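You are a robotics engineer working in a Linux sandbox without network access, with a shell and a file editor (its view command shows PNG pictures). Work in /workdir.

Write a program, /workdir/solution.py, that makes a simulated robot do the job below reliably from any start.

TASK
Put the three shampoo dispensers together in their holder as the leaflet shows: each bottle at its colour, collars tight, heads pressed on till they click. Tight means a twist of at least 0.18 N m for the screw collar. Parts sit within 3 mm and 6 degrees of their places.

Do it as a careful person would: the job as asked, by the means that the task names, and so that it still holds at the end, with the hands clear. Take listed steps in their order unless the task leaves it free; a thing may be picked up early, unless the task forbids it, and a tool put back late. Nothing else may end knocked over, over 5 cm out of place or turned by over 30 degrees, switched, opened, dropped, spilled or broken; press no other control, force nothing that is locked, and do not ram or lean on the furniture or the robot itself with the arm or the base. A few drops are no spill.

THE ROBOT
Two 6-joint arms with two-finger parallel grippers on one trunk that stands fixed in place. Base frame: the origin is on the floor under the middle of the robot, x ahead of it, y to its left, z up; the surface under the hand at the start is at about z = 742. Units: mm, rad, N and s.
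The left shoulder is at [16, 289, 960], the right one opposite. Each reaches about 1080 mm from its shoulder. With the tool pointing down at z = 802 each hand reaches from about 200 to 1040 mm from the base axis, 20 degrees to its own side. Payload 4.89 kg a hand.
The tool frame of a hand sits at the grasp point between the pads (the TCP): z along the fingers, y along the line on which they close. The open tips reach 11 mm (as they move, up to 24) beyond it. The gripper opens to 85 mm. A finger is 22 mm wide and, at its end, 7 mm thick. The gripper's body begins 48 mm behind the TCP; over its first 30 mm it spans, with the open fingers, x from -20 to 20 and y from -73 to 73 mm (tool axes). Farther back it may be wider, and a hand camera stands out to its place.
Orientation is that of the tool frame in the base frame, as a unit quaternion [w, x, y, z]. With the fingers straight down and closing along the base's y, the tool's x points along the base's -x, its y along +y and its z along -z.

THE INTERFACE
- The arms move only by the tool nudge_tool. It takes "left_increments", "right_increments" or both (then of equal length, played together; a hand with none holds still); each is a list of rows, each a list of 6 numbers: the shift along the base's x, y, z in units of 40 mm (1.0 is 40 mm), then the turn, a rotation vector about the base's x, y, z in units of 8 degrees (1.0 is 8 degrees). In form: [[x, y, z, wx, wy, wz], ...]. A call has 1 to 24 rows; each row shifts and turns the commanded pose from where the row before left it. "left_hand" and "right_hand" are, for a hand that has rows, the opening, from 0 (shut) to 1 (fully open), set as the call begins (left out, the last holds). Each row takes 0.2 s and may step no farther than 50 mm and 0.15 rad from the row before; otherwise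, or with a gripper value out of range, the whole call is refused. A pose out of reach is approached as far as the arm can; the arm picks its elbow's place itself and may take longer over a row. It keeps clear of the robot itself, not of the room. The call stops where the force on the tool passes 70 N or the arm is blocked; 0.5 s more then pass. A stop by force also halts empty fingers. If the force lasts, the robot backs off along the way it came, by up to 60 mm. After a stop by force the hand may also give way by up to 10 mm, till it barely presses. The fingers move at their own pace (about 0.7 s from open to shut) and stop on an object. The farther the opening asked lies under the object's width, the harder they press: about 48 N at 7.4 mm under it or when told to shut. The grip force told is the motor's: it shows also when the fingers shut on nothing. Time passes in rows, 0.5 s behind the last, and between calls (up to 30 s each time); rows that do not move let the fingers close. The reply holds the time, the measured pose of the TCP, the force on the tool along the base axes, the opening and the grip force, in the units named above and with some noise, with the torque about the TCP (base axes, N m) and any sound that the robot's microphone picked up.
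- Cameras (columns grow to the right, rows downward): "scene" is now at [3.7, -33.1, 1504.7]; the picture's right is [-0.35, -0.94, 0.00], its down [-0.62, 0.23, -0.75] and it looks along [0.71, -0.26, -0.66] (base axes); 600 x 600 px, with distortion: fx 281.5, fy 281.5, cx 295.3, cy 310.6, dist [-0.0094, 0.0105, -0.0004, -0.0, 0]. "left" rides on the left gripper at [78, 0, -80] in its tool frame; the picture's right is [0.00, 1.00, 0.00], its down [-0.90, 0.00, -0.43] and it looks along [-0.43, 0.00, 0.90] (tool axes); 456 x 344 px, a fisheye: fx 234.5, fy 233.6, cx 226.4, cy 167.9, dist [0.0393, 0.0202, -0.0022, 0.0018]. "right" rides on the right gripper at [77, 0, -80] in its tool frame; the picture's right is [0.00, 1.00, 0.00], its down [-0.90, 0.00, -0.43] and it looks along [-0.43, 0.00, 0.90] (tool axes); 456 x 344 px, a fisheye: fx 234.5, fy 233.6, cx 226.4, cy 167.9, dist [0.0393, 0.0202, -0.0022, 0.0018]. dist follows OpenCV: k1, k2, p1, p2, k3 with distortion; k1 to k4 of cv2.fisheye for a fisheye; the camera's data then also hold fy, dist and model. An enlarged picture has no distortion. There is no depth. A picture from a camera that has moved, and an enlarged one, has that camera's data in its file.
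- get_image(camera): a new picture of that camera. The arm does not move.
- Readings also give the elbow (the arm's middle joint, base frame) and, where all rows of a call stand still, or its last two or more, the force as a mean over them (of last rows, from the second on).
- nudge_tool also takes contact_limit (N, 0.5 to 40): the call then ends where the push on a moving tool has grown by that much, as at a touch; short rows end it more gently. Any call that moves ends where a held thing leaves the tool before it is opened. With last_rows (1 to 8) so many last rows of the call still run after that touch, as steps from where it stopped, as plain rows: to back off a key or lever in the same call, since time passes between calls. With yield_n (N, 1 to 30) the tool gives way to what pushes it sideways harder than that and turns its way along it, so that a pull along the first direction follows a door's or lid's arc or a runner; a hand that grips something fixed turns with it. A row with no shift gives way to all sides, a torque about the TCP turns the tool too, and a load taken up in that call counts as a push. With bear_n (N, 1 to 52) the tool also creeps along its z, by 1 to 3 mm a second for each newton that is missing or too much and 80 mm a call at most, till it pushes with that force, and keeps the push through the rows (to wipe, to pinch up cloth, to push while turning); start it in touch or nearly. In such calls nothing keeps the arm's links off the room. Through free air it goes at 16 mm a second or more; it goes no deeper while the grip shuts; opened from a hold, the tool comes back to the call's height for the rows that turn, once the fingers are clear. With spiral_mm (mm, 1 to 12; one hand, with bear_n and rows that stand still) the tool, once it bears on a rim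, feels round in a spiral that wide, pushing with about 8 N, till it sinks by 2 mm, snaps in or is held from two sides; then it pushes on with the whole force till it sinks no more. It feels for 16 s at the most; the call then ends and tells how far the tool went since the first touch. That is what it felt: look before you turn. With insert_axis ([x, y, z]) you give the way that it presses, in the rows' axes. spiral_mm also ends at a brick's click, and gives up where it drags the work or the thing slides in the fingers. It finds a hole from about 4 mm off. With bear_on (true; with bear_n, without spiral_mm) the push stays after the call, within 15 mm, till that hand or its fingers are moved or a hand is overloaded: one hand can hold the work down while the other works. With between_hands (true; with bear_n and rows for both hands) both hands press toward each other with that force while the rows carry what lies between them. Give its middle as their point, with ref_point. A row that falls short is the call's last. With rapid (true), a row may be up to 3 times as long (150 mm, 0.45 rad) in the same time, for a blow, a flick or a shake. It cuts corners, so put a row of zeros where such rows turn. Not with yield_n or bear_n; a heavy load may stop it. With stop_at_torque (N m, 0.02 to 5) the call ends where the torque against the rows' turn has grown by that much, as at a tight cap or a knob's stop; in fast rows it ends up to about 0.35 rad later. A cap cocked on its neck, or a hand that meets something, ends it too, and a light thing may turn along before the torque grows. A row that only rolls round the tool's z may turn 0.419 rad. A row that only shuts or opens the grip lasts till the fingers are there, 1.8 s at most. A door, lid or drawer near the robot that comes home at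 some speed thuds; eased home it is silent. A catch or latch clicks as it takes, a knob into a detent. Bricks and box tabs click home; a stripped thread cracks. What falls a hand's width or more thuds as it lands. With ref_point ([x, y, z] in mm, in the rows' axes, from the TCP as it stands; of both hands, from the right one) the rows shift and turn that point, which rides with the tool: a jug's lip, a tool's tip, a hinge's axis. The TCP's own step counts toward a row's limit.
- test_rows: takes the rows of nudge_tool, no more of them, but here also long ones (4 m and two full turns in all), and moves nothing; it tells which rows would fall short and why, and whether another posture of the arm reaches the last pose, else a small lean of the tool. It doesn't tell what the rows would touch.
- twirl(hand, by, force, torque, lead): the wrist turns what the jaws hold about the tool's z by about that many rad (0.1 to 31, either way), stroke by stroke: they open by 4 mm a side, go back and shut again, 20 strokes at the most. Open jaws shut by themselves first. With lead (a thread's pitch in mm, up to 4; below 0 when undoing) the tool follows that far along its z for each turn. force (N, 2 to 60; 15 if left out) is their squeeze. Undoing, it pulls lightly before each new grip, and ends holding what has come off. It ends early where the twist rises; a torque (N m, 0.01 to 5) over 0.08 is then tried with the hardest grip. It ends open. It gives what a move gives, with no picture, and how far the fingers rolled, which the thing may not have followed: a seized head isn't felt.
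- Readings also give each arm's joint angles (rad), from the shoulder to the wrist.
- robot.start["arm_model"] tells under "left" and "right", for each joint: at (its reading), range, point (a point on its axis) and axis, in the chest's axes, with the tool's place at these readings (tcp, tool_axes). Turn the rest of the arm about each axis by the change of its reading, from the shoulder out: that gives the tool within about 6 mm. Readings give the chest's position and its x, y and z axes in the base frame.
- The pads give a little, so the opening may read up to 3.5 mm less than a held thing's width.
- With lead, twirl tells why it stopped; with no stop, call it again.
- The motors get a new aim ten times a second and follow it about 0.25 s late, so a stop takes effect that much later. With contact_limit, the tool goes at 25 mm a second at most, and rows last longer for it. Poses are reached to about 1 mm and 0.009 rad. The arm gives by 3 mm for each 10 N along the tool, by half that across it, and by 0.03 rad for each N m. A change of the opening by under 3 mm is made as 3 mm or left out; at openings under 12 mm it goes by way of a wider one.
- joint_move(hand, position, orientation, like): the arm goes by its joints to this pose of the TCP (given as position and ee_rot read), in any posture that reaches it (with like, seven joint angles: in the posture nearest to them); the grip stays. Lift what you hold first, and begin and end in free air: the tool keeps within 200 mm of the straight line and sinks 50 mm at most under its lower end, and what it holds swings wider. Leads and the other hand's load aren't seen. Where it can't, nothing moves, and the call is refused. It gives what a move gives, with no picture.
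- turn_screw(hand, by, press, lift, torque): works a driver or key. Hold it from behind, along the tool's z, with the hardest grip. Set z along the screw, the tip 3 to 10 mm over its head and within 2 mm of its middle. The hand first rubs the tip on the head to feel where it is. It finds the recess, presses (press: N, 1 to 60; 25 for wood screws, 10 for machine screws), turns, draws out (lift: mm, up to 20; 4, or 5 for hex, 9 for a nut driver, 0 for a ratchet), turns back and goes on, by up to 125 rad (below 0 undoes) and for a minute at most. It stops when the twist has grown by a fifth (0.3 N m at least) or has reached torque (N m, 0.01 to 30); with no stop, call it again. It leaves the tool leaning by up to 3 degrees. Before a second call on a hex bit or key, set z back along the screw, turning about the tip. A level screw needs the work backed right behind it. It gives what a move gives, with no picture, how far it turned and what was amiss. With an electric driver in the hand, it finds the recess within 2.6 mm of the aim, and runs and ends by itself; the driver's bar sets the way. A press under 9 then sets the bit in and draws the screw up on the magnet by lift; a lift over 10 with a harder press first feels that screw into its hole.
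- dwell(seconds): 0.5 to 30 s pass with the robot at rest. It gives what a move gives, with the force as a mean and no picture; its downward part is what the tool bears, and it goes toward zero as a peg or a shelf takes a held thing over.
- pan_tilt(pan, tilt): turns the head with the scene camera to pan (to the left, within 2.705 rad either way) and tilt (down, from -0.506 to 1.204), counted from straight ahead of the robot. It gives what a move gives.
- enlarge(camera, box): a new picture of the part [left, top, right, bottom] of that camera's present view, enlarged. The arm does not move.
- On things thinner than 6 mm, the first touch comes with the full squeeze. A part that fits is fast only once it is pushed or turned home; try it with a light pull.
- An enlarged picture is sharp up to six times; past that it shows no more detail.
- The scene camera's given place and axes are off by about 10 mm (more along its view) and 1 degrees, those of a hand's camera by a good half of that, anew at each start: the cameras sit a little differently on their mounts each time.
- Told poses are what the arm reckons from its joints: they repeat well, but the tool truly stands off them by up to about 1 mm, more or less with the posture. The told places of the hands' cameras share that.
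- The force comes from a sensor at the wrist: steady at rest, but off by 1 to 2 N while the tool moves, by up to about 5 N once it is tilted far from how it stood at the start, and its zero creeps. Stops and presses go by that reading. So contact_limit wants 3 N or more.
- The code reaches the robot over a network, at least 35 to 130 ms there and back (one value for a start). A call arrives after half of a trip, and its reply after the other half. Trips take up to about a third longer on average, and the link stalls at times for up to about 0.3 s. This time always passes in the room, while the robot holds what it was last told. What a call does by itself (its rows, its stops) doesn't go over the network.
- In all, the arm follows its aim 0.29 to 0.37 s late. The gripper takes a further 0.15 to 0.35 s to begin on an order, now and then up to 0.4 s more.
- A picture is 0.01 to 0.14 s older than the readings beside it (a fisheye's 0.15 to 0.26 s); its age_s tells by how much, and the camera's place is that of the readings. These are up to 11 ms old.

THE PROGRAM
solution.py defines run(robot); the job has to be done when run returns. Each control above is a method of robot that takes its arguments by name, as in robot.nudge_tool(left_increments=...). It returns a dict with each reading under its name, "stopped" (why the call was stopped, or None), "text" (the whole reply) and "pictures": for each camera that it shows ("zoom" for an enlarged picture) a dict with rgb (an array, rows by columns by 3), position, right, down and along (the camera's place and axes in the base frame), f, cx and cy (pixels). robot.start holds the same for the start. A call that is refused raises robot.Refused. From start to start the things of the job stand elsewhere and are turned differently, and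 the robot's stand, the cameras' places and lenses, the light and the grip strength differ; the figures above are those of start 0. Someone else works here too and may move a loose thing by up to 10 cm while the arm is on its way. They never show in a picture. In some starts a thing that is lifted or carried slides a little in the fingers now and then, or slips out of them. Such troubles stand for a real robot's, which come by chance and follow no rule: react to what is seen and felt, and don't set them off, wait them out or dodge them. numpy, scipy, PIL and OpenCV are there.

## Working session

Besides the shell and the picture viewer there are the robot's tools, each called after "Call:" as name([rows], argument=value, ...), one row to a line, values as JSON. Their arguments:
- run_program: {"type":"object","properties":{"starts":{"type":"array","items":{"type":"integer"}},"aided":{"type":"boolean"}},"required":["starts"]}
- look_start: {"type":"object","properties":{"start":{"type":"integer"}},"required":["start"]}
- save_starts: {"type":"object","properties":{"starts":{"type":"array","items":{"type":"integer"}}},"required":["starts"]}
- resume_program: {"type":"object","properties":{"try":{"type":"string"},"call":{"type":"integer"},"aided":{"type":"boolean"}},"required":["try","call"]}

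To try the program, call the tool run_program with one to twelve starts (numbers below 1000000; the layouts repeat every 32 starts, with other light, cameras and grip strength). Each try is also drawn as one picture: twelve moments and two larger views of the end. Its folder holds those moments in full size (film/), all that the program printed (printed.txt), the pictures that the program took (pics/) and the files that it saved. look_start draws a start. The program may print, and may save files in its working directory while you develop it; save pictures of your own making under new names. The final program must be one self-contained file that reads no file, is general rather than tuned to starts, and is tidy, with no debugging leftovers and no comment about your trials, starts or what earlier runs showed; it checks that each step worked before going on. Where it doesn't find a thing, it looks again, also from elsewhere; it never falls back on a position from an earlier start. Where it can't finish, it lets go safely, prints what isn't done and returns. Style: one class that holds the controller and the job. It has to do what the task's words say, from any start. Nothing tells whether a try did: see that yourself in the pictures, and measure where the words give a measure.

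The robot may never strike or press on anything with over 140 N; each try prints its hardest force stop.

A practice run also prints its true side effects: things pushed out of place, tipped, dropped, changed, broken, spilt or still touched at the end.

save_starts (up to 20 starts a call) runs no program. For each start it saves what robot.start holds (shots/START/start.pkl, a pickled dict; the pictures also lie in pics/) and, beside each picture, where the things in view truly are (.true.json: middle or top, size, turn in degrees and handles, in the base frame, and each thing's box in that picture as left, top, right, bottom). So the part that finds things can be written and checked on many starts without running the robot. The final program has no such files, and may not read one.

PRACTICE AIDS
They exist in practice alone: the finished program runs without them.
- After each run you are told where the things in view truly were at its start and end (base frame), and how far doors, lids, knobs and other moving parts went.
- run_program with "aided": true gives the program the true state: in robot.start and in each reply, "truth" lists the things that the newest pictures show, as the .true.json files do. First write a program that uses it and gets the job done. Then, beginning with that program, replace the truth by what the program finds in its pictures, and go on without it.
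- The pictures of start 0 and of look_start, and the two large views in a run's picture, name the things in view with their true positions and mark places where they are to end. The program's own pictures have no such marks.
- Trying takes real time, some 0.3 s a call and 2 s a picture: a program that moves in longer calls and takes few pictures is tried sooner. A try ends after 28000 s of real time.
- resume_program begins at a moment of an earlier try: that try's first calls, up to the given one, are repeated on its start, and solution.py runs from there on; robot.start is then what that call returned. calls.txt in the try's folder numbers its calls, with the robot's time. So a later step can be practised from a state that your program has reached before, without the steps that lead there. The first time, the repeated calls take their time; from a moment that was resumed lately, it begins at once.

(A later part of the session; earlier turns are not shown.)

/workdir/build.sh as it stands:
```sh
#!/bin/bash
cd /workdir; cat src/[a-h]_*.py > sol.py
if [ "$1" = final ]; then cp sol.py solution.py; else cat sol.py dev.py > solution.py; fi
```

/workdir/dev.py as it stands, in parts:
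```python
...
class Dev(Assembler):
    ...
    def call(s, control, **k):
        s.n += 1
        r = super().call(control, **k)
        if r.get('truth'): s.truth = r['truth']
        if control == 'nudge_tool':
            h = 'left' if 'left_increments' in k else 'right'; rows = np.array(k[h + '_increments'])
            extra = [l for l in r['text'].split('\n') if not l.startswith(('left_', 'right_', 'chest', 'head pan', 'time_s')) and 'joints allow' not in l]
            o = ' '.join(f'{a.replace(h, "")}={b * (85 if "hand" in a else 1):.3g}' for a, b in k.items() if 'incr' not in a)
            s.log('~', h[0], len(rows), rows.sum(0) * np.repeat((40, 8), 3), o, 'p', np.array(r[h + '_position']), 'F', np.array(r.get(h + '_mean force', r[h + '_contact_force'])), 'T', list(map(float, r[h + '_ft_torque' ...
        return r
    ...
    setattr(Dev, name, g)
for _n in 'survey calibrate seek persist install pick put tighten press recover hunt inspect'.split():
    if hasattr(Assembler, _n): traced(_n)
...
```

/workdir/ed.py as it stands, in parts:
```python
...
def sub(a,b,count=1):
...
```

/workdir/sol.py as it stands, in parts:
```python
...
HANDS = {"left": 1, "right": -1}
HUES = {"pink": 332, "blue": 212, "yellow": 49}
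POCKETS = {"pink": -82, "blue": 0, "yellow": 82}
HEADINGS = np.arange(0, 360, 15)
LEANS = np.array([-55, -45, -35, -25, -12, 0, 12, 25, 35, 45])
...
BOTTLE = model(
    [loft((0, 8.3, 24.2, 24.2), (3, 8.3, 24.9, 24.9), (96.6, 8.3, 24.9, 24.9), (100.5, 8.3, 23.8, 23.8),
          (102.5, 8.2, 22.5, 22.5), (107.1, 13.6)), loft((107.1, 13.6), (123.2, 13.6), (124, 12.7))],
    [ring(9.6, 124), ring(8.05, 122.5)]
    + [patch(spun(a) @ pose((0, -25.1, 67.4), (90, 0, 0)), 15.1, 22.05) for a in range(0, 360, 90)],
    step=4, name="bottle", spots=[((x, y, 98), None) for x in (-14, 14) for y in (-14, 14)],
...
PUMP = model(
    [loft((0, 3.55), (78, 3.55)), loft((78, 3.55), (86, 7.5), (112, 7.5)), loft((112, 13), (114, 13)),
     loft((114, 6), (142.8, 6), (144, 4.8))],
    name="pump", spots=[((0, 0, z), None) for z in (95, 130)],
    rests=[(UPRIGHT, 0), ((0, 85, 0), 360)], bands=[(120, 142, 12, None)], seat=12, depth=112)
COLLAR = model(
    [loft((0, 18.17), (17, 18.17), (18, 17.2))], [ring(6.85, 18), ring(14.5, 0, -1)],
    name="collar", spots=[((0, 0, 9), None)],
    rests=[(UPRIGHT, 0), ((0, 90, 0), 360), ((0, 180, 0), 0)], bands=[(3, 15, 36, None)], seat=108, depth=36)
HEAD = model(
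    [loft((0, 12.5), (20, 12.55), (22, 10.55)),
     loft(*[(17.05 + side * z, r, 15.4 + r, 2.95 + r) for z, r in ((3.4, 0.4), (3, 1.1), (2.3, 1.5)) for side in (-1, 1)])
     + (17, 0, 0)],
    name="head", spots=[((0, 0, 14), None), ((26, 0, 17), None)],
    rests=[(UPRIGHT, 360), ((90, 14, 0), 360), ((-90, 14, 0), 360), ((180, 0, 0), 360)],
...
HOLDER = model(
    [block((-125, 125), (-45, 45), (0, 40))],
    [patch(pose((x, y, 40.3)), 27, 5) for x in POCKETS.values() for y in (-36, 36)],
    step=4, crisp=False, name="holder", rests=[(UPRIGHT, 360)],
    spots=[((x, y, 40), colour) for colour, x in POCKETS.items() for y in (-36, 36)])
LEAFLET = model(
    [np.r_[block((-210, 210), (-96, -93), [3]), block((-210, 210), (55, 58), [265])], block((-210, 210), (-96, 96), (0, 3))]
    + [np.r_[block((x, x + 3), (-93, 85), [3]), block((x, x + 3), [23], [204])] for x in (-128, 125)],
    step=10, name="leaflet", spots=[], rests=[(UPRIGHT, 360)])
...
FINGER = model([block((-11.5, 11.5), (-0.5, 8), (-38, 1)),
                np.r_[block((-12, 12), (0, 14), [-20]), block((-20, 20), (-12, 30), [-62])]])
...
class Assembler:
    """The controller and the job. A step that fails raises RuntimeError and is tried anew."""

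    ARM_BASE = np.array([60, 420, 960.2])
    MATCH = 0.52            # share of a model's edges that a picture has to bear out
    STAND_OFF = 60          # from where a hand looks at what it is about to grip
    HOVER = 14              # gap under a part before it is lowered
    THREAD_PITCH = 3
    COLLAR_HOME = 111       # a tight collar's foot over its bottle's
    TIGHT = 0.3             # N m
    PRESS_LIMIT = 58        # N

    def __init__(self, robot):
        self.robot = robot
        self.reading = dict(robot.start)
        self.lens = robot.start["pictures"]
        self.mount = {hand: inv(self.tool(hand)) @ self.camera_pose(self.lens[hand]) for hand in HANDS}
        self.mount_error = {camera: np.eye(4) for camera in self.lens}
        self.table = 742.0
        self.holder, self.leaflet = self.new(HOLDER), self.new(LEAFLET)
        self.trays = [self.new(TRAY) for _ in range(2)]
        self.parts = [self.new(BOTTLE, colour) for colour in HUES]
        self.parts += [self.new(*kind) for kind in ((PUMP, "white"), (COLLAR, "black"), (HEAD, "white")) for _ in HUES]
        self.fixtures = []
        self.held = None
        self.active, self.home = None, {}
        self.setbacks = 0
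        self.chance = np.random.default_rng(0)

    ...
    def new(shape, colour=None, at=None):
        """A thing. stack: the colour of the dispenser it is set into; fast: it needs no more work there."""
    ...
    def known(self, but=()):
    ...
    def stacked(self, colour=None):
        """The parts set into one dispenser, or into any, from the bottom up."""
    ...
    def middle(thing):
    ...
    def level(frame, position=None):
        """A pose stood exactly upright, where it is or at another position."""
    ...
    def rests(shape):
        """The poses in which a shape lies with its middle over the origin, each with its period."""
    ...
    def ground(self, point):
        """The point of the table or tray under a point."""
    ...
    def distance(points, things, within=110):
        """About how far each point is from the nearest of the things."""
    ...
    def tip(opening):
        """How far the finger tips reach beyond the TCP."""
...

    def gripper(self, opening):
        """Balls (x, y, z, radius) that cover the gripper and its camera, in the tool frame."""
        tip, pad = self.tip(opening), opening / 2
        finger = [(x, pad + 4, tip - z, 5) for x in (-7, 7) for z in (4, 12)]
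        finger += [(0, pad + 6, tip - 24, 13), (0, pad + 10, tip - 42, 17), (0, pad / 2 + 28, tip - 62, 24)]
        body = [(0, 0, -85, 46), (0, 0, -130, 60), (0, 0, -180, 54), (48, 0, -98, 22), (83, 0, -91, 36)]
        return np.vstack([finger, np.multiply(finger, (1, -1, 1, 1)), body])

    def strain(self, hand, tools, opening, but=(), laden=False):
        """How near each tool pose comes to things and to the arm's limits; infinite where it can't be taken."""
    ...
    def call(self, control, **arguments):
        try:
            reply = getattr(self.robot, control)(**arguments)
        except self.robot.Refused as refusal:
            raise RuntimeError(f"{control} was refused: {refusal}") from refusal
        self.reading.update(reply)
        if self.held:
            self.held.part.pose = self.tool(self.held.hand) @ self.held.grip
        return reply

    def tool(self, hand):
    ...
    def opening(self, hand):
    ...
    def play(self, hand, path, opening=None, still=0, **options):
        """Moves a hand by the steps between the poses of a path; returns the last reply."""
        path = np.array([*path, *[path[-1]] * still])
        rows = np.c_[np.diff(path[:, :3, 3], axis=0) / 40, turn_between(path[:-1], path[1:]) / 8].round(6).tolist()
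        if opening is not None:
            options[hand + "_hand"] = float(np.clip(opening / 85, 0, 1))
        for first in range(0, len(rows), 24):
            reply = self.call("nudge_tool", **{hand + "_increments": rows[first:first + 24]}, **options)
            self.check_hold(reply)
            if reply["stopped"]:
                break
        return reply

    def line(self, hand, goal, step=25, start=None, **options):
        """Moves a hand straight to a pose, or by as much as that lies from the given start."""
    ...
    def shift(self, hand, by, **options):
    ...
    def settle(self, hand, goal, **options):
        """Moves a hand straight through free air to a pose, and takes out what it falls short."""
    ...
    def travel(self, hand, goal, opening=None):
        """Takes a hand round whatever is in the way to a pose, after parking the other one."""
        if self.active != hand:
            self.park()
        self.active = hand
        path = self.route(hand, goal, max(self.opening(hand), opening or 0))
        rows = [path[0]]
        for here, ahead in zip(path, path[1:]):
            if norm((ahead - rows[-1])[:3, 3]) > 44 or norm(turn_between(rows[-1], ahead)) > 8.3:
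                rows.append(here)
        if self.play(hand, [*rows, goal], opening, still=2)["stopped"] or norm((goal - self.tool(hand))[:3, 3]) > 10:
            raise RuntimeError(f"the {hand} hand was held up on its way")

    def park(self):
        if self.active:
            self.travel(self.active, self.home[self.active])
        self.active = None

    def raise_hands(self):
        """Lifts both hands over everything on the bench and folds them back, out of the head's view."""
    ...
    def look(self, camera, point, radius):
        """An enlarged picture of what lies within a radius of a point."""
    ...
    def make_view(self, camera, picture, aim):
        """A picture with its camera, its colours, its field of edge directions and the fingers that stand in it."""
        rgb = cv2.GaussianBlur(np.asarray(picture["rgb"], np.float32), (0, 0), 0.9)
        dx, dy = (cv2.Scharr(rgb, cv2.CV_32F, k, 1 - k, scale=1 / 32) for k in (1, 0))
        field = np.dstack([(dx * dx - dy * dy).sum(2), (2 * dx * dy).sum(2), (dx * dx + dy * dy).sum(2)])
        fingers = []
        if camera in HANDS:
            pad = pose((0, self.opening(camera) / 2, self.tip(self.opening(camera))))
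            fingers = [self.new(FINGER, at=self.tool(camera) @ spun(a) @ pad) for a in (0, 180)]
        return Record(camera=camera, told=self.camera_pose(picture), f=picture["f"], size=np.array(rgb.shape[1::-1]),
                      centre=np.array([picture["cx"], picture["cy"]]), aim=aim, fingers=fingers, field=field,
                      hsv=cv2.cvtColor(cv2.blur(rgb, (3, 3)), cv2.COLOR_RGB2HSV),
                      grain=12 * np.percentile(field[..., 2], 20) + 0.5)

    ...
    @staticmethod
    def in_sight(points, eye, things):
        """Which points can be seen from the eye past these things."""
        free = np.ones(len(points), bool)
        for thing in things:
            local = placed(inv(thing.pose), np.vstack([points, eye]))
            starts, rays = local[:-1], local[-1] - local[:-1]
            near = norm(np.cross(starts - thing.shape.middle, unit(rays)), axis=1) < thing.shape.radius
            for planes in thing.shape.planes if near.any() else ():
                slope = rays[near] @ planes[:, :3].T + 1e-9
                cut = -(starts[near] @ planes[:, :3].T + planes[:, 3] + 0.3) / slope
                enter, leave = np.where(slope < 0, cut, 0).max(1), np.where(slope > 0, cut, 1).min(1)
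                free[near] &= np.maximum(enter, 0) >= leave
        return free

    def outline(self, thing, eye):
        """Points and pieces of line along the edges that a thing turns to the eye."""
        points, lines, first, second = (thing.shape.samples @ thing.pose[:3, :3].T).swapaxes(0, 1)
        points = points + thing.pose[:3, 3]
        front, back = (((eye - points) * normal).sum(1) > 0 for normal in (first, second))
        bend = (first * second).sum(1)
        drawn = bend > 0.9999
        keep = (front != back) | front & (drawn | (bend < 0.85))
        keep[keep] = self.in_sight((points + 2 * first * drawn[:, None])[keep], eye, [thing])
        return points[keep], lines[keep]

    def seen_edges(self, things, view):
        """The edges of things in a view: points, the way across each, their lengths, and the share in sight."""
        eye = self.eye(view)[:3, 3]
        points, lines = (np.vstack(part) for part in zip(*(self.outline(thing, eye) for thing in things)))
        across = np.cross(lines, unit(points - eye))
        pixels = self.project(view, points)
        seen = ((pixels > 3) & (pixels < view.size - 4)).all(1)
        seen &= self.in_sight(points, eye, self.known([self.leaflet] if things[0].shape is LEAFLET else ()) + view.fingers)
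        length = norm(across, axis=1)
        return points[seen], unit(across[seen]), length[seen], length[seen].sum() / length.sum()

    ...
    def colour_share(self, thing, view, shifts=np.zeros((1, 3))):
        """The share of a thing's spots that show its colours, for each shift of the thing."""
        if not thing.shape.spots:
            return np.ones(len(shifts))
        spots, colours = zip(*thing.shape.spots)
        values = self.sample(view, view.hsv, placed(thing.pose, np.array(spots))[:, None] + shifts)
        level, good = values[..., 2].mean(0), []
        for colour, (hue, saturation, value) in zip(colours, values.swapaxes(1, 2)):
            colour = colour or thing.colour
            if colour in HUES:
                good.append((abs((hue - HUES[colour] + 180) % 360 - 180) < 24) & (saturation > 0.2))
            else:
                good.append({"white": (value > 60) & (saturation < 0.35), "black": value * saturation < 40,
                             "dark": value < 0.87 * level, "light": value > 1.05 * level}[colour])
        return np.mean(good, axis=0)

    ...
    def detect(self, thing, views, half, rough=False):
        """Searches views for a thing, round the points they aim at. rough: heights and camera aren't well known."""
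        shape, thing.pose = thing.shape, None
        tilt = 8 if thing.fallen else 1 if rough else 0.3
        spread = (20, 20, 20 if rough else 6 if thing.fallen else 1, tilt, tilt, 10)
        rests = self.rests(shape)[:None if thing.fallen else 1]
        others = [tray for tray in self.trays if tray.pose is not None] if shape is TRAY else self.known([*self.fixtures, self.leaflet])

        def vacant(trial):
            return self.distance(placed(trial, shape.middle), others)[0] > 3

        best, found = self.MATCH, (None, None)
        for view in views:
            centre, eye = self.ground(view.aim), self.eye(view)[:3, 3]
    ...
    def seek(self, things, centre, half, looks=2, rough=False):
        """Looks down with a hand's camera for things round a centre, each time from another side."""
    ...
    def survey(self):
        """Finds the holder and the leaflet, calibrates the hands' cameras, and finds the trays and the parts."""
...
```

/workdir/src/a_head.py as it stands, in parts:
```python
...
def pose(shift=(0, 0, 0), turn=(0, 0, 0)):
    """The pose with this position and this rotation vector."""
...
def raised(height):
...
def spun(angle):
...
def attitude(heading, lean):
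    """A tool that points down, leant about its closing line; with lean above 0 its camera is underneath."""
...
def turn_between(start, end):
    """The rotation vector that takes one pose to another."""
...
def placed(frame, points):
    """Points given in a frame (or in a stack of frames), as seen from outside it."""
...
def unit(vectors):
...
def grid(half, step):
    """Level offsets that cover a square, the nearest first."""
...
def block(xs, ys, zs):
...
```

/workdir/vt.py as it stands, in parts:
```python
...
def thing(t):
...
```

View /workdir/v/m.png

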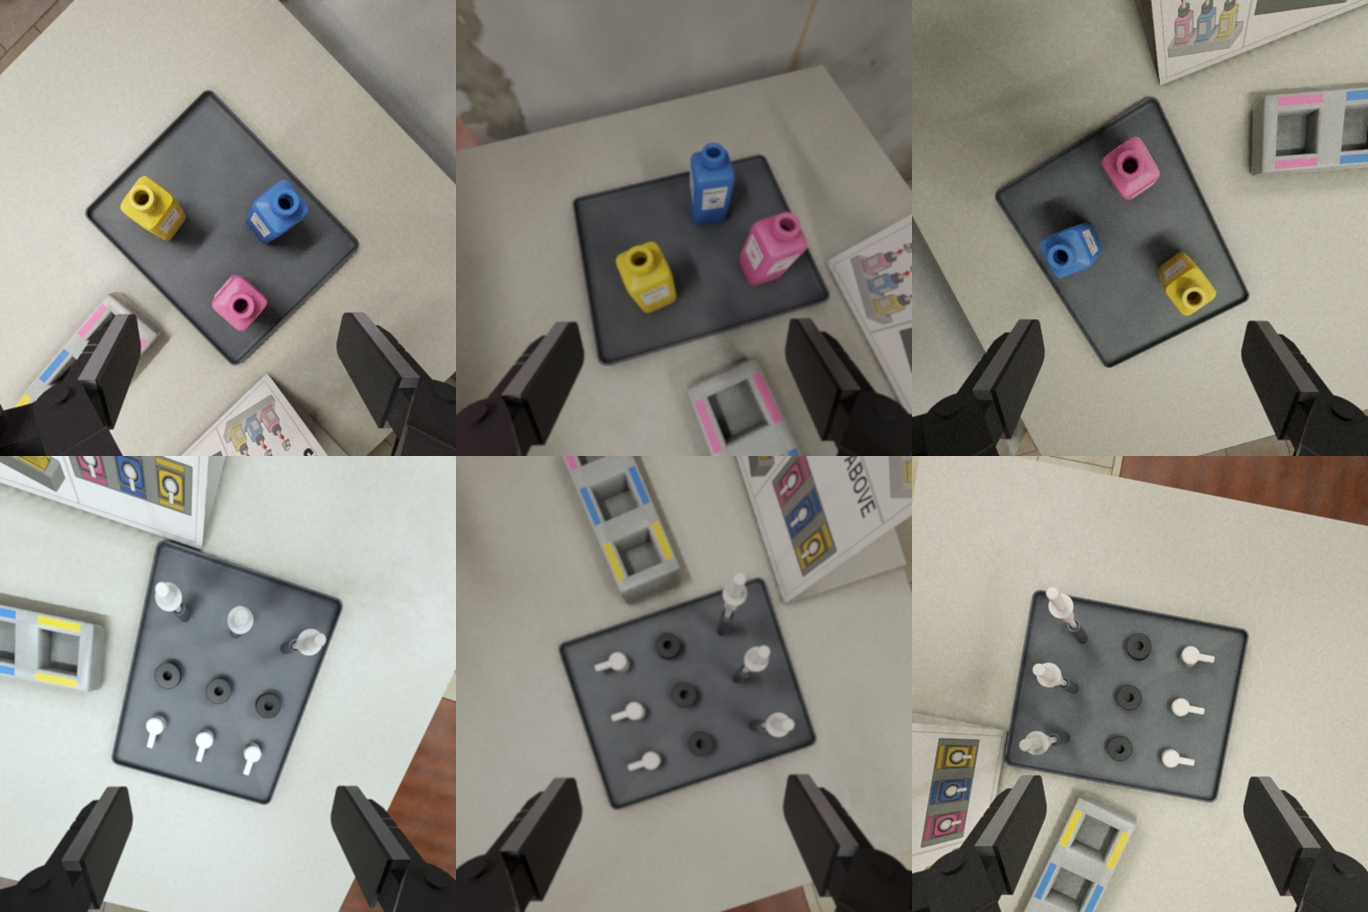

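```bash
cd /workdir && python - <<'E'
from ed import *
sub('''    def in_sight(points, eye, things):
        """Which points can be seen from the eye past these things."""''','''    def in_sight(points, eye, things, margin=1):
        """Which points can be seen from the eye past these things, each taken larger by the margin."""''')
sub("planes[:, 3] + 0.3) / slope","planes[:, 3] - margin) / slope")
sub("[keep], eye, [thing])","[keep], eye, [thing], -0.3)")
sub('''        seen &= self.in_sight(points, eye, self.known([self.leaflet] if things[0].shape is LEAFLET else ()) + view.fingers)
''','''        others = [thing for thing in self.known(things) if not thing.shape is things[0].shape is LEAFLET]
        seen &= self.in_sight(points, eye, others + view.fingers)
        if len(things) > 1:
            seen &= self.in_sight(points, eye, things, -0.3)
''')
sub('"black": value * saturation < 40,','"black": (value < 150) & (value * saturation < 40),')
sub('''        self.held = None
        self.active, self.home = None, {}
''','''        self.held = None
        self.active, self.home, self.way_out = None, {}, None
        self.clicks = 0
''')
sub('''        self.reading.update(reply)
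        if self.held:''','''        self.reading.update(reply)
        self.clicks += "snap" in str(reply.get("heard"))
        if self.held:''')
sub('''        if self.active != hand:
            self.park()
        self.active = hand
        path''','''        self.withdraw()
        if self.active != hand:
            self.park()
        self.active = hand
        path''')
sub('''    def park(self):''','''    def withdraw(self):
        """Backs the working hand out of where it has reached in: upward with a part, else along its opened fingers."""
        opening, self.way_out = self.way_out, None
        if opening and self.held:
            self.shift(self.active, (0, 0, max(self.held.clear - self.held.part.pose[2, 3], 0)), step=12)
        elif opening:
            self.grip(self.active, opening)
            self.shift(self.active, -self.STAND_OFF * self.tool(self.active)[:3, 2], step=15, still=2)

    def park(self):''')
E
cat > src/f_job.py <<'E'
    def lose(self, part, fallen=False):
        part.last_seen, part.pose, part.stack, part.fast = self.middle(part), None, None, False
        part.fallen |= fallen

    def hunt(self, part):
        """Looks for a lost part, first where it was last seen and then farther off."""
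        places = [tray.pose[:3, 3] for tray in self.trays]
        if part.last_seen is not None:
            places = [part.last_seen, *part.last_seen + grid(200, 200)]
        for centre in places:
            if self.seek([part], centre, 130):
                return
            part.fallen = True
        raise RuntimeError(f"a {part.shape.name} is not to be seen")

    def confirm(self, hand, part, spread):
        """Takes a close look at a part and corrects its pose; a part that is not there counts as lost."""
        view = self.look(hand, self.middle(part), part.shape.radius + 12)
        if self.fit([part], [view], spread, tries=4) < self.MATCH:
            self.lose(part)
            raise RuntimeError(f"a {part.shape.name} is not where it was")

    def review(self, hand, colour):
        """Looks at the holder and one dispenser in it, and corrects their poses."""
        stack, whole, before = self.stacked(colour), [self.holder, *self.stacked()], self.holder.pose
        view = self.look(hand, placed(before, (POCKETS[colour], 0, 130 if stack else 40))[0], 90 if stack else 130)
        score = self.fit(whole, [view], (3, 3, 0.5, 0, 0, 1.5), tries=3)
        if score < self.MATCH:
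            self.find_holder()
            raise RuntimeError("the holder was not where it had been")
        if stack and self.fit(stack, [view], (1, 1, 0.1, 0, 0, 2), blur=0.8) < self.MATCH:
            raise RuntimeError(f"the {colour} dispenser does not look as it should")
        return view

    def find_holder(self):
        """Searches for the holder round its last place, and takes along what stands in it."""
        before, inside = self.holder.pose, [(part, part.pose) for part in self.stacked()]
        moved = self.new(HOLDER)
        if self.seek([moved], before[:3, 3], 120, looks=3):
            self.holder.pose = self.level(moved.pose)
        for part, old in inside:
            part.pose = self.holder.pose @ inv(before) @ old

    # ---------------------------------------------------------------- choosing how to take a part

    def seat(self, shape, colour):
        """Where a part of this shape is to be set into a dispenser, with a spout to the holder's front."""
        below = [self.holder.pose @ pose((POCKETS[colour], 0, 0))] + [part.pose for part in self.stacked(colour)]
        base = below[0 if shape is BOTTLE else 1 if shape is PUMP else 2]
        return self.level(self.holder.pose, placed(base, (0, 0, shape.seat))[0]) @ spun(-90)

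    def grasps(self, shape):
        """Tool poses that grip a shape, in its own frame, by kind and heading; each kind's width; their costs."""
        tools, widths, costs = [], [], []
        for (rank, (low, high, width, headings)), lean in product(enumerate(shape.bands), np.r_[LEANS, LEANS + 180, -90, 90]):
            sin, cos = np.sin(np.radians(lean)), np.cos(np.radians(lean))
            tips = (11 * sin, 0, low + 11 * abs(sin) if cos > 0 else high - 11 * abs(sin))
            tools.append([spun(a) @ pose(tips) @ attitude(0, lean) @ raised(-self.tip(width)) for a in HEADINGS])
            widths.append(width)
            costs.append(np.where(np.isin(HEADINGS, headings or HEADINGS), rank + 2 * abs(sin), np.inf))
        return np.array(tools), np.array(widths), np.array(costs)

    def off_ground(self, tools, width):
        """Tool poses raised as far as the finger tips need to clear the ground."""
        tools = tools.reshape(-1, 4, 4).copy()
        lowest = placed(tools, block((-11, 11), [0], [self.tip(width)]))[..., 2].min(1)
        tools[:, 2, 3] += np.clip(self.ground(tools[0, :3, 3])[2] + 2.5 - lowest, 0, 7)
        return tools

    def holds(self, part, at, lift):
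        """What it costs to grip or release a part at a pose and to lift it so far, by hand, kind of grasp and heading."""
        grasps, widths, costs = self.grasps(part.shape)
        table = np.full((len(HANDS), *costs.shape), np.inf)
        for (k, hand), width in product(enumerate(HANDS), set(widths)):
            fit = np.isfinite(costs) & (widths == width)[:, None] & (abs((at @ grasps)[..., 2, 1]) < 0.27)
            if fit.any():
                tools = self.off_ground(at @ grasps[fit], width)
                table[k, fit] = (costs[fit] + 6 * abs(tools[:, 2, 1]) + self.strain(hand, raised(lift) @ tools, width, [part])
                                 + sum(self.strain(hand, tools @ raised(-back), width + 14, [part])
                                       for back in (0, self.STAND_OFF / 2, self.STAND_OFF)) / 2)
        return table + self.chance.random(table.shape) * self.setbacks / 2

    def link(self, shape, source, target):
        """The cheapest way of one hand from one (pose, holds) of a shape to another, or to one that looks the same."""
        period = shape.rests[0][1]
        turns = range(0, len(HEADINGS), period // 15 or 1)
        ends = np.array([target[0] @ spun(HEADINGS[k]) for k in turns])
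        costs = np.stack([source[1] + np.roll(target[1], -k, axis=2) for k in turns], -1)
        costs += norm(turn_between(source[0], ends), axis=1) / (30 if period == 90 else 400)
        *hold, turn = np.unravel_index(costs.argmin(), costs.shape)
        return Record(cost=costs.min(), hold=tuple(hold), end=ends[turn])

    def stopover(self, part, source, target):
        """A way to a free spot between the trays, from where the other hand or another grasp can take a part on."""
        shape, best, least = part.shape, None, np.inf
        spots = placed(self.leaflet.pose, block(range(-360, 361, 40), range(-400, -159, 40), [20]))
        room = shape.radius + 15 if part.fallen else 50
        spots = spots[np.minimum(*(self.distance(spots - (0, 0, z), self.known([part])) for z in (0, 10))) > room]
        ways = sum(norm(spots - end[0][:3, 3], axis=1) ** 2 for end in (source, target)) ** 0.5
        spots = spots[np.argsort(ways + self.chance.random(len(spots)) * 100 * (1 + self.setbacks))[:5 if part.fallen else 10]]
        for spot, (rest, period) in product(spots, self.rests(shape)[shape is PUMP:2 if part.fallen or shape is PUMP else 1]):
            for yaw in range(0, period or 1, 45):
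                at = pose(self.ground(spot), (0, 0, yaw)) @ rest
                stop = at, self.holds(part, at, self.LIFT)
                way = self.link(shape, source, stop)
                cost = way.cost + min(self.link(shape, stop, target).cost, 60 - 20 * at[2, 2])
                if cost < least:
                    best, least = way, cost
        if best is None:
            raise RuntimeError(f"no hand can take a {shape.name} from where it is")
        return best

    # ---------------------------------------------------------------- the steps of the job

    def check_hold(self):
        if self.held and self.opening(self.held.hand) < self.held.width - 5:
            part, self.held = self.held.part, None
            self.lose(part, fallen=True)
            raise RuntimeError(f"a {part.shape.name} slipped out of the fingers")

    def install(self, shape):
        """Takes the next part of a shape to its dispenser, or part of the way there."""
        loose = [self.held.part] if self.held else [part for part in self.parts if part.shape is shape and not part.stack]
        for part in loose:
            if part.pose is None:
                self.hunt(part)
        sources = [(part.pose, self.held.holds if self.held else self.holds(part, part.pose, self.LIFT)) for part in loose]
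        seats = {colour: self.seat(shape, colour) for colour in HUES if all(p.shape is not shape for p in self.stacked(colour))}
        targets = {colour: (at, self.holds(loose[0], at, shape.depth + self.HOVER)) for colour, at in seats.items()}
        ways = {(k, colour): self.link(shape, sources[k], targets[colour]) for k, colour in product(range(len(loose)), seats)
                if shape is not BOTTLE or loose[k].colour == colour}
        pairings = [list(enumerate(order)) for order in permutations(seats, len(loose)) if set(enumerate(order)) <= set(ways)]
        pairs = min(pairings, key=lambda pairs: sum(min(ways[pair].cost, 30) for pair in pairs))
        k, colour = max(pairs, key=lambda pair: (np.isfinite(ways[pair].cost), targets[pair[1]][1].min()))
        way = ways[k, colour]
        if np.isinf(way.cost):
            way, colour = self.stopover(loose[k], sources[k], targets[colour]), None
        if not self.held:
            self.pick(loose[k], way.hold)
        self.put(way.end, colour)

    def pick(self, part, hold):
        """Grips a part in the given way (hand, kind of grasp, heading) and lifts it."""
        grasps, widths, costs = self.grasps(part.shape)
        hand, grasp, width = list(HANDS)[hold[0]], grasps[hold[1:]], widths[hold[1]]
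        self.travel(hand, part.pose @ grasp @ raised(-self.STAND_OFF), width + 14)
        tilt = 4 if part.fallen else 0.2
        self.confirm(hand, part, (3, 3, 2 if part.fallen else 0.5, tilt, tilt, 5))
        goal = self.off_ground(part.pose @ grasp, width)[0]
        self.way_out = width + 14
        self.line(hand, goal @ raised(-50))
        self.settle(hand, goal, contact_limit=8)
        self.grip(hand, width - 8)
        if not width - 4.5 < self.opening(hand) < width + 2:
            raise RuntimeError(f"the fingers did not close properly on a {part.shape.name}")
        grip = inv(self.tool(hand)) @ part.pose
        holds = np.full((len(HANDS), *costs.shape), np.inf)
        holds[hold] = 0
        self.held = Record(hand=hand, part=part, width=width, holds=holds, clear=part.pose[2, 3] + self.LIFT,
                           grip=pose((0, -placed(grip, (0, 0, grasp[2, 3]))[0, 1], 0)) @ grip)
        self.withdraw()

    def outlook(self, over, colour):
        """A tool pose near the given one from which a dispenser or its pocket shows past the part in the hand."""
        hand, below = self.held.hand, self.stacked(colour)[-2:] or [self.holder]
        tools = np.array([pose(self.level(over)[:3, 0] * aside + (0, 0, up)) @ over
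                          for aside in (0, -25, -50, -75, 50) for up in (0, 25)])
        costs = self.strain(hand, tools, self.held.width, laden=True) + norm((tools - over)[:, :3, 3], axis=1) / 150
        for k in np.flatnonzero(np.isfinite(costs)):
            eye = (tools[k] @ self.mount[hand])[:3, 3]
            screens = [self.new(self.held.part.shape, at=tools[k] @ self.held.grip), *self.fingers(tools[k], self.held.width)]
            costs[k] += 5 * np.mean([np.mean(~self.in_sight(self.outline(thing, eye)[0], eye, screens)) for thing in below])
        return tools[costs.argmin()]

    def look_in_hand(self):
        """Corrects how the part sits in the fingers."""
        hand, part = self.held.hand, self.held.part
        view = self.look(hand, self.middle(part), part.shape.radius + 15)
        score = self.fit([part], [view], (3, 0.5, 4, 0.7, 5, 4), tries=10, axes=self.level(self.tool(hand)))
        if score < self.MATCH:
            raise RuntimeError(f"the {part.shape.name} cannot be made out in the fingers")
        self.held.grip = inv(self.tool(hand)) @ part.pose

    def put(self, end, colour):
        """Sets the part in the hand down at a pose: into the dispenser of a colour, or without one on the ground."""
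        hand, part, shape = self.held.hand, self.held.part, self.held.part.shape
        height = self.HOVER + (shape.depth if colour else 15)
        over = raised(height) @ end @ inv(self.held.grip)
        self.travel(hand, self.outlook(over, colour) if colour else over)
        self.look_in_hand()
        if colour:
            turned = inv(self.seat(shape, colour)) @ end
            self.review(hand, colour)
            end = self.seat(shape, colour) @ turned
        goal, clicks = end @ inv(self.held.grip), self.clicks
        self.settle(hand, raised(height) @ goal)
        self.way_out, self.held.clear = self.held.width + 12, end[2, 3] + height
        self.line(hand, raised(-1) @ goal, step=10, contact_limit=6)
        if part.pose[2, 3] > end[2, 3] + 4:
            raise RuntimeError(f"a {shape.name} met something {part.pose[2, 3] - end[2, 3]:.0f} mm over its place")
        self.held = None
        self.withdraw()
        part.pose, part.fallen = end, end[2, 2] < 0.9
        self.confirm(hand, part, (1.5, 1.5, 2, 2, 2, 4))
        if colour:
            self.accept(part, colour, end)
            part.fast = shape is BOTTLE or shape is PUMP or shape is HEAD and self.clicks > clicks

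    def accept(self, part, colour, seat):
        """Counts a part as set into a dispenser if it was seen at its seat."""
        if norm(placed(part.pose - seat, part.shape.middle)) > 3.5 or part.pose[2, 2] < np.cos(np.radians(5)):
            raise RuntimeError(f"the {colour} {part.shape.name} does not sit right")
        part.pose, part.stack = self.level(part.pose, seat[:3, 3]), colour

    def twisting(self, collar):
        """The hand and the run of grasps, turning clockwise, that give the longest free stroke on a collar."""
        grasps, widths, _ = self.grasps(COLLAR)
        table, runs = self.holds(collar, collar.pose, 0), []
        for k, kind, first in np.argwhere(np.isfinite(table)):
            costs = table[k, kind, first - np.arange(len(HEADINGS) - 1)]
            gains = np.cumsum(1 - (costs - table.min()) / 3)
            runs.append((gains.max(), k, kind, first, gains.argmax()))
        _, k, kind, first, count = max(runs, default=(0,) * 5)
        if count < 2:
            raise RuntimeError(f"no hand can turn the {collar.stack} collar")
        return list(HANDS)[k], grasps[kind, first], HEADINGS[count], widths[kind]

    def twist(self, hand):
        """The twist about the vertical that the tool exerts, as a mean of some readings at rest."""
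        return np.mean([self.call("dwell", seconds=0.5)[hand + "_ft_torque"][2] for _ in range(2)])

    def wind(self, hand, axis, angle, step=7.5, **options):
        """Turns a hand clockwise about an upright axis, following the thread."""
        start = pose(-axis) @ self.tool(hand)
        angles = np.linspace(0, -angle, int(np.ceil(abs(angle) / step)) + 1)
        return self.play(hand, [pose((0, 0, self.THREAD_PITCH * a / 360), (0, 0, a)) @ start for a in angles], **options)

    def collar_gap(self, hand, collar):
        """How far a collar is seen to stand over its place when screwed home."""
        view, bottle = self.review(hand, collar.stack), self.stacked(collar.stack)[0]
        self.fit([bottle], [view], (1, 1, 0.1, 0, 0, 2), blur=0.8)
        collar.pose = self.level(collar.pose, np.r_[bottle.pose[:2, 3], collar.pose[2, 3]])
        if self.fit([collar], [view], (0.02, 0.02, 2, 0, 0, 0), tries=4) < self.MATCH:
            self.lose(collar)
            raise RuntimeError("a collar is not on its bottle any more")
        return collar.pose[2, 3] - bottle.pose[2, 3] - self.COLLAR_HOME

    def tighten(self, collar):
        """Runs a collar down its thread with a light grip, stroke by stroke, and pulls it tight with a firm one."""
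        hand, grasp, stroke, width = self.twisting(collar)
        self.travel(hand, collar.pose @ grasp @ raised(-self.STAND_OFF), width + 12)
        self.collar_gap(hand, collar)
        self.way_out, snug = width + 12, False
        for _ in range(int(1900 / stroke) + 2):
            self.settle(hand, collar.pose @ grasp, contact_limit=8)
            axis, start = collar.pose[:3, 3], self.tool(hand)
            if snug:
                break
            self.grip(hand, width - 3)
            self.shift(hand, (0, 0, -0.6))
            snug = self.wind(hand, axis, stroke, stop_at_torque=0.15)["stopped"]
            self.grip(hand, width + 12)
            done = (5 - turn_between(start, self.tool(hand))[2]) % 360 - 5
            collar.pose = raised(-self.THREAD_PITCH * done / 360) @ collar.pose
            self.wind(hand, axis, -done, still=2)
            snug = self.collar_gap(hand, collar) < 0.3 or snug
        else:
            raise RuntimeError(f"the {collar.stack} collar does not run down")
        rest, twist = self.twist(hand), 0
        self.grip(hand, width - 8)
        for _ in range(stroke // 3):
            self.wind(hand, axis, 3)
            twist = self.twist(hand) - rest
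            if twist > self.TIGHT:
                break
        self.withdraw()
        if twist <= self.TIGHT or self.collar_gap(hand, collar) > 1.5:
            raise RuntimeError(f"the {collar.stack} collar is not tight yet")
        collar.fast = True

    def press(self, head):
        """Presses a head down with the shut finger tips till it clicks."""
        leans = np.repeat(LEANS, len(HEADINGS))
        touches = np.array([raised(22) @ attitude(heading, lean) @ pose((-9 * np.sign(lean), 0, -self.tip(0)))
                            for lean, heading in product(LEANS, HEADINGS)])
        costs = np.array([sum(self.strain(hand, head.pose @ touches @ raised(-back), 0, [head]) for back in (0, self.STAND_OFF))
                          + abs(leans) / 12 + 0.3 * (hand != self.active)
                          + norm(turn_between(self.tool(hand), head.pose @ touches), axis=1) / 200 for hand in HANDS])
        k, best = np.unravel_index((costs + self.chance.random(costs.shape) * self.setbacks / 2).argmin(), costs.shape)
        hand, clicks = list(HANDS)[k], self.clicks
        self.travel(hand, head.pose @ touches[best] @ raised(-self.STAND_OFF), 0)
        self.review(hand, head.stack)
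        self.way_out = 0.01
        self.settle(hand, raised(6) @ head.pose @ touches[best], contact_limit=8)
        start, rest = self.tool(hand), self.reading[hand + "_contact_force"][2]
        # The arm gives twice as much along the tool as across it; moving this way makes the push upright.
        way = -unit((0, 0, 1) + start[2, 2] * start[:3, 2])
        pushed = 0
        while self.clicks == clicks and pushed < 32 and self.reading[hand + "_contact_force"][2] - rest < self.PRESS_LIMIT:
            pushed += 2
            if self.shift(hand, 2 * way)["stopped"]:
                break
        self.shift(hand, -pushed * way, step=6)
        self.withdraw()
        if self.clicks == clicks:
            raise RuntimeError(f"the {head.stack} head did not click")
        head.fast = True

    def next_step(self):
        """Does the first thing that is still to do, in the leaflet's order; False when there is none."""
        if self.held:
            self.install(self.held.part.shape)
            return True
        for shape in (BOTTLE, PUMP, COLLAR, HEAD):
            parts = [part for part in self.parts if part.shape is shape and not part.fast]
            for part in parts:
                if part.stack:
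                    (self.tighten if shape is COLLAR else self.press)(part)
                    return True
            if parts:
                self.install(shape)
                return True
        return False

    def persist(self, step, *arguments):
        """Does a step, trying it anew, and each time a little differently, when it fails."""
        for self.setbacks in range(8):
            try:
                return step(*arguments)
            except RuntimeError as trouble:
                print(f"Trying again: {trouble}.")
        return step(*arguments)

    def run(self):
        try:
            self.raise_hands()
            self.survey()
            for _ in range(50):
                if not self.persist(self.next_step):
                    break
        except RuntimeError as trouble:
            print(f"Giving up: {trouble}.")
        self.park()


def run(robot):
    Assembler(robot).run()
E
python - <<'E'
from ed import *
sub("self.check_hold(reply)","self.check_hold()")
sub('''    HOVER = 14 ''','''    LIFT = 72               # how far a part is lifted straight up
    HOVER = 14 ''')
sub('''        fingers = []
        if camera in HANDS:
            pad = pose((0, self.opening(camera) / 2, self.tip(self.opening(camera))))
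            fingers = [self.new(FINGER, at=self.tool(camera) @ spun(a) @ pad) for a in (0, 180)]
''','''        fingers = self.fingers(self.tool(camera), self.opening(camera)) if camera in HANDS else []
''')
sub('''    def gripper(self, opening):''','''    def fingers(self, tool, opening):
        return [self.new(FINGER, at=tool @ spun(a) @ pose((0, opening / 2, self.tip(opening)))) for a in (0, 180)]

    def gripper(self, opening):''')
sub("PRESS_LIMIT = 58 ","PRESS_LIMIT = 55 ")
sub("self.known([*self.fixtures, self.leaflet])","self.known([*self.fixtures, self.leaflet]) * (shape is not HOLDER)")
s=open('dev.py').read().replace("'survey calibrate seek persist install","'survey calibrate seek stopover find_holder install")
open('dev.py','w').write(s)
E
./build.sh; python -c "import solution"; grep -h -i "heard" -r runs/*/log.txt runs/*/printed.txt | head -3
```

```text
#5 nudge_tool right {} [2.8s] pics=[] stopped=None :: time_s: 236.6 | position: [852.4, 2.6, 912.1] | ee_rot: [0.005, 0.104, 0.995, 0.002] | contact_force: [-1.8, -1.7, 29.0] | mean force: [-2.02, -1.4, 29.44] | ft_torque: [0.0, -0.02, 0.0] | gripper_width: 24.8 | grasp_force: 38.5 | right joints allow a turn about the tool's z of: [2.443, -3.491] | heard: snap
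```

Call:
run_program(starts=[9,16], aided=true)

```text
start 9: the program ran to its end; ended at 211 s after 118 calls; force stops 0; side effects: none; picture: runs/015_start9/film.png
truly, at the start (base frame, mm): bottle holder middle [806.0, 114.0, 753.0], turned -98.0 degrees; pink pump bottle middle [953.0, 328.0, 799.0], turned -101.0 degrees; dip pump middle [848.0, -111.0, 809.0], turned -103.0 degrees; blue pump bottle middle [938.0, 446.0, 799.0], turned -112.0 degrees; dip pump middle [832.0, -184.0, 809.0], turned -103.0 degrees; yellow pump bottle middle [805.0, 373.0, 799.0], turned -96.0 degrees; dip pump middle [815.0, -257.0, 809.0], turned -103.0 degrees; screw collar middle [765.0, -92.0, 746.0], turned 77.0 degrees; pump head middle [681.0, -73.0, 748.0], turned -103.0 degrees; screw collar middle [749.0, -165.0, 746.0], turned 77.0 degrees; pump head middle [665.0, -147.0, 748.0], turned -103.0 degrees; screw collar middle [732.0, -238.0, 746.0], turned 77.0 degrees; pump head middle [649.0, -220.0, 748.0], turned -103.0 degrees; pump tray middle [754.0, -166.0, 762.0], turned -103.0 degrees
truly, at the end (base frame, mm): bottle holder middle [806.0, 114.0, 753.0], turned -98.0 degrees; pink pump bottle middle [818.0, 196.0, 805.0], turned -98.0 degrees; dip pump middle [848.0, -111.0, 809.0], turned -103.0 degrees; blue pump bottle middle [806.0, 114.0, 805.0], turned -99.0 degrees; dip pump middle [832.0, -184.0, 809.0], turned -103.0 degrees; yellow pump bottle middle [823.0, 29.0, 801.0], turned -98.0 degrees; dip pump middle [815.0, -257.0, 809.0], turned -103.0 degrees; screw collar middle [765.0, -92.0, 746.0], turned 77.0 degrees; pump head middle [681.0, -73.0, 748.0], turned -103.0 degrees; screw collar middle [749.0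, -165.0, 746.0], turned 77.0 degrees; pump head middle [665.0, -147.0, 748.0], turned -103.0 degrees; screw collar middle [732.0, -238.0, 746.0], turned 77.0 degrees; pump head middle [649.0, -220.0, 748.0], turned -103.0 degrees
Trying again: the holder was not where it had been.
Trying again: the bottle cannot be made out in the fingers.
Trying again: the bottle cannot be made out in the fingers.
Trying again: the bottle cannot be made out in the fingers.
Trying again: the bottle cannot be made out in the fingers.
Trying again: the bottle cannot be made out in the fingers.
Trying again: the bottle cannot be made out in the fingers.
Trying again: the bottle cannot be made out in the fingers.
Giving up: the bottle cannot be made out in the fingers.

start 16: the program ran to its end; ended at 56 s after 30 calls; force stops 0; side effects: none; picture: runs/015_start16/film.png
truly, at the start (base frame, mm): bottle holder middle [852.0, 2.0, 758.0], turned -102.0 degrees; pink pump bottle middle [889.0, 286.0, 804.0], turned -74.0 degrees; dip pump middle [890.0, -214.0, 814.0], turned -88.0 degrees; blue pump bottle middle [822.0, 384.0, 804.0], turned -85.0 degrees; dip pump middle [893.0, -289.0, 814.0], turned -88.0 degrees; yellow pump bottle middle [736.0, 259.0, 804.0], turned -69.0 degrees; dip pump middle [897.0, -364.0, 814.0], turned -88.0 degrees; screw collar middle [805.0, -218.0, 751.0], turned 92.0 degrees; pump head middle [720.0, -222.0, 753.0], turned -88.0 degrees; screw collar middle [809.0, -293.0, 751.0], turned 92.0 degrees; pump head middle [723.0, -297.0, 753.0], turned -88.0 degrees; screw collar middle [812.0, -368.0, 751.0], turned 92.0 degrees; pump head middle [726.0, -372.0, 753.0], turned -88.0 degrees; bottle tray middle [794.0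, 322.0, 745.0], turned -78.0 degrees; pump tray middle [814.0, -293.0, 768.0], turned -88.0 degrees
truly, at the end (base frame, mm): bottle holder middle [852.0, 2.0, 758.0], turned -102.0 degrees; pink pump bottle middle [889.0, 286.0, 804.0], turned -74.0 degrees; dip pump middle [890.0, -214.0, 814.0], turned -88.0 degrees; blue pump bottle middle [822.0, 384.0, 804.0], turned -85.0 degrees; dip pump middle [893.0, -289.0, 814.0], turned -88.0 degrees; yellow pump bottle middle [736.0, 259.0, 804.0], turned -69.0 degrees; dip pump middle [897.0, -364.0, 814.0], turned -88.0 degrees; screw collar middle [805.0, -218.0, 751.0], turned 92.0 degrees; pump head middle [720.0, -222.0, 753.0], turned -88.0 degrees; screw collar middle [809.0, -293.0, 751.0], turned 92.0 degrees; pump head middle [723.0, -297.0, 753.0], turned -88.0 degrees; screw collar middle [812.0, -368.0, 751.0], turned 92.0 degrees; pump head middle [726.0, -372.0, 753.0], turned -88.0 degrees; dispenser leaflet middle [1102.0, -11.0, 871.0], turned -92.0 degrees; pump tray middle [814.0, -293.0, 768.0], turned -88.0 degrees; bottle tray middle [794.0, 322.0, 745.0], turned -78.0 degrees
Trying again: there is no free way for the right hand.
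Trying again: there is no free way for the right hand.
Trying again: there is no free way for the right hand.
Trying again: there is no free way for the right hand.
Trying again: there is no free way for the right hand.
Trying again: there is no free way for the right hand.
Trying again: there is no free way for the right hand.
Trying again: there is no free way for the right hand.
Giving up: there is no free way for the right hand.
CRASH
```

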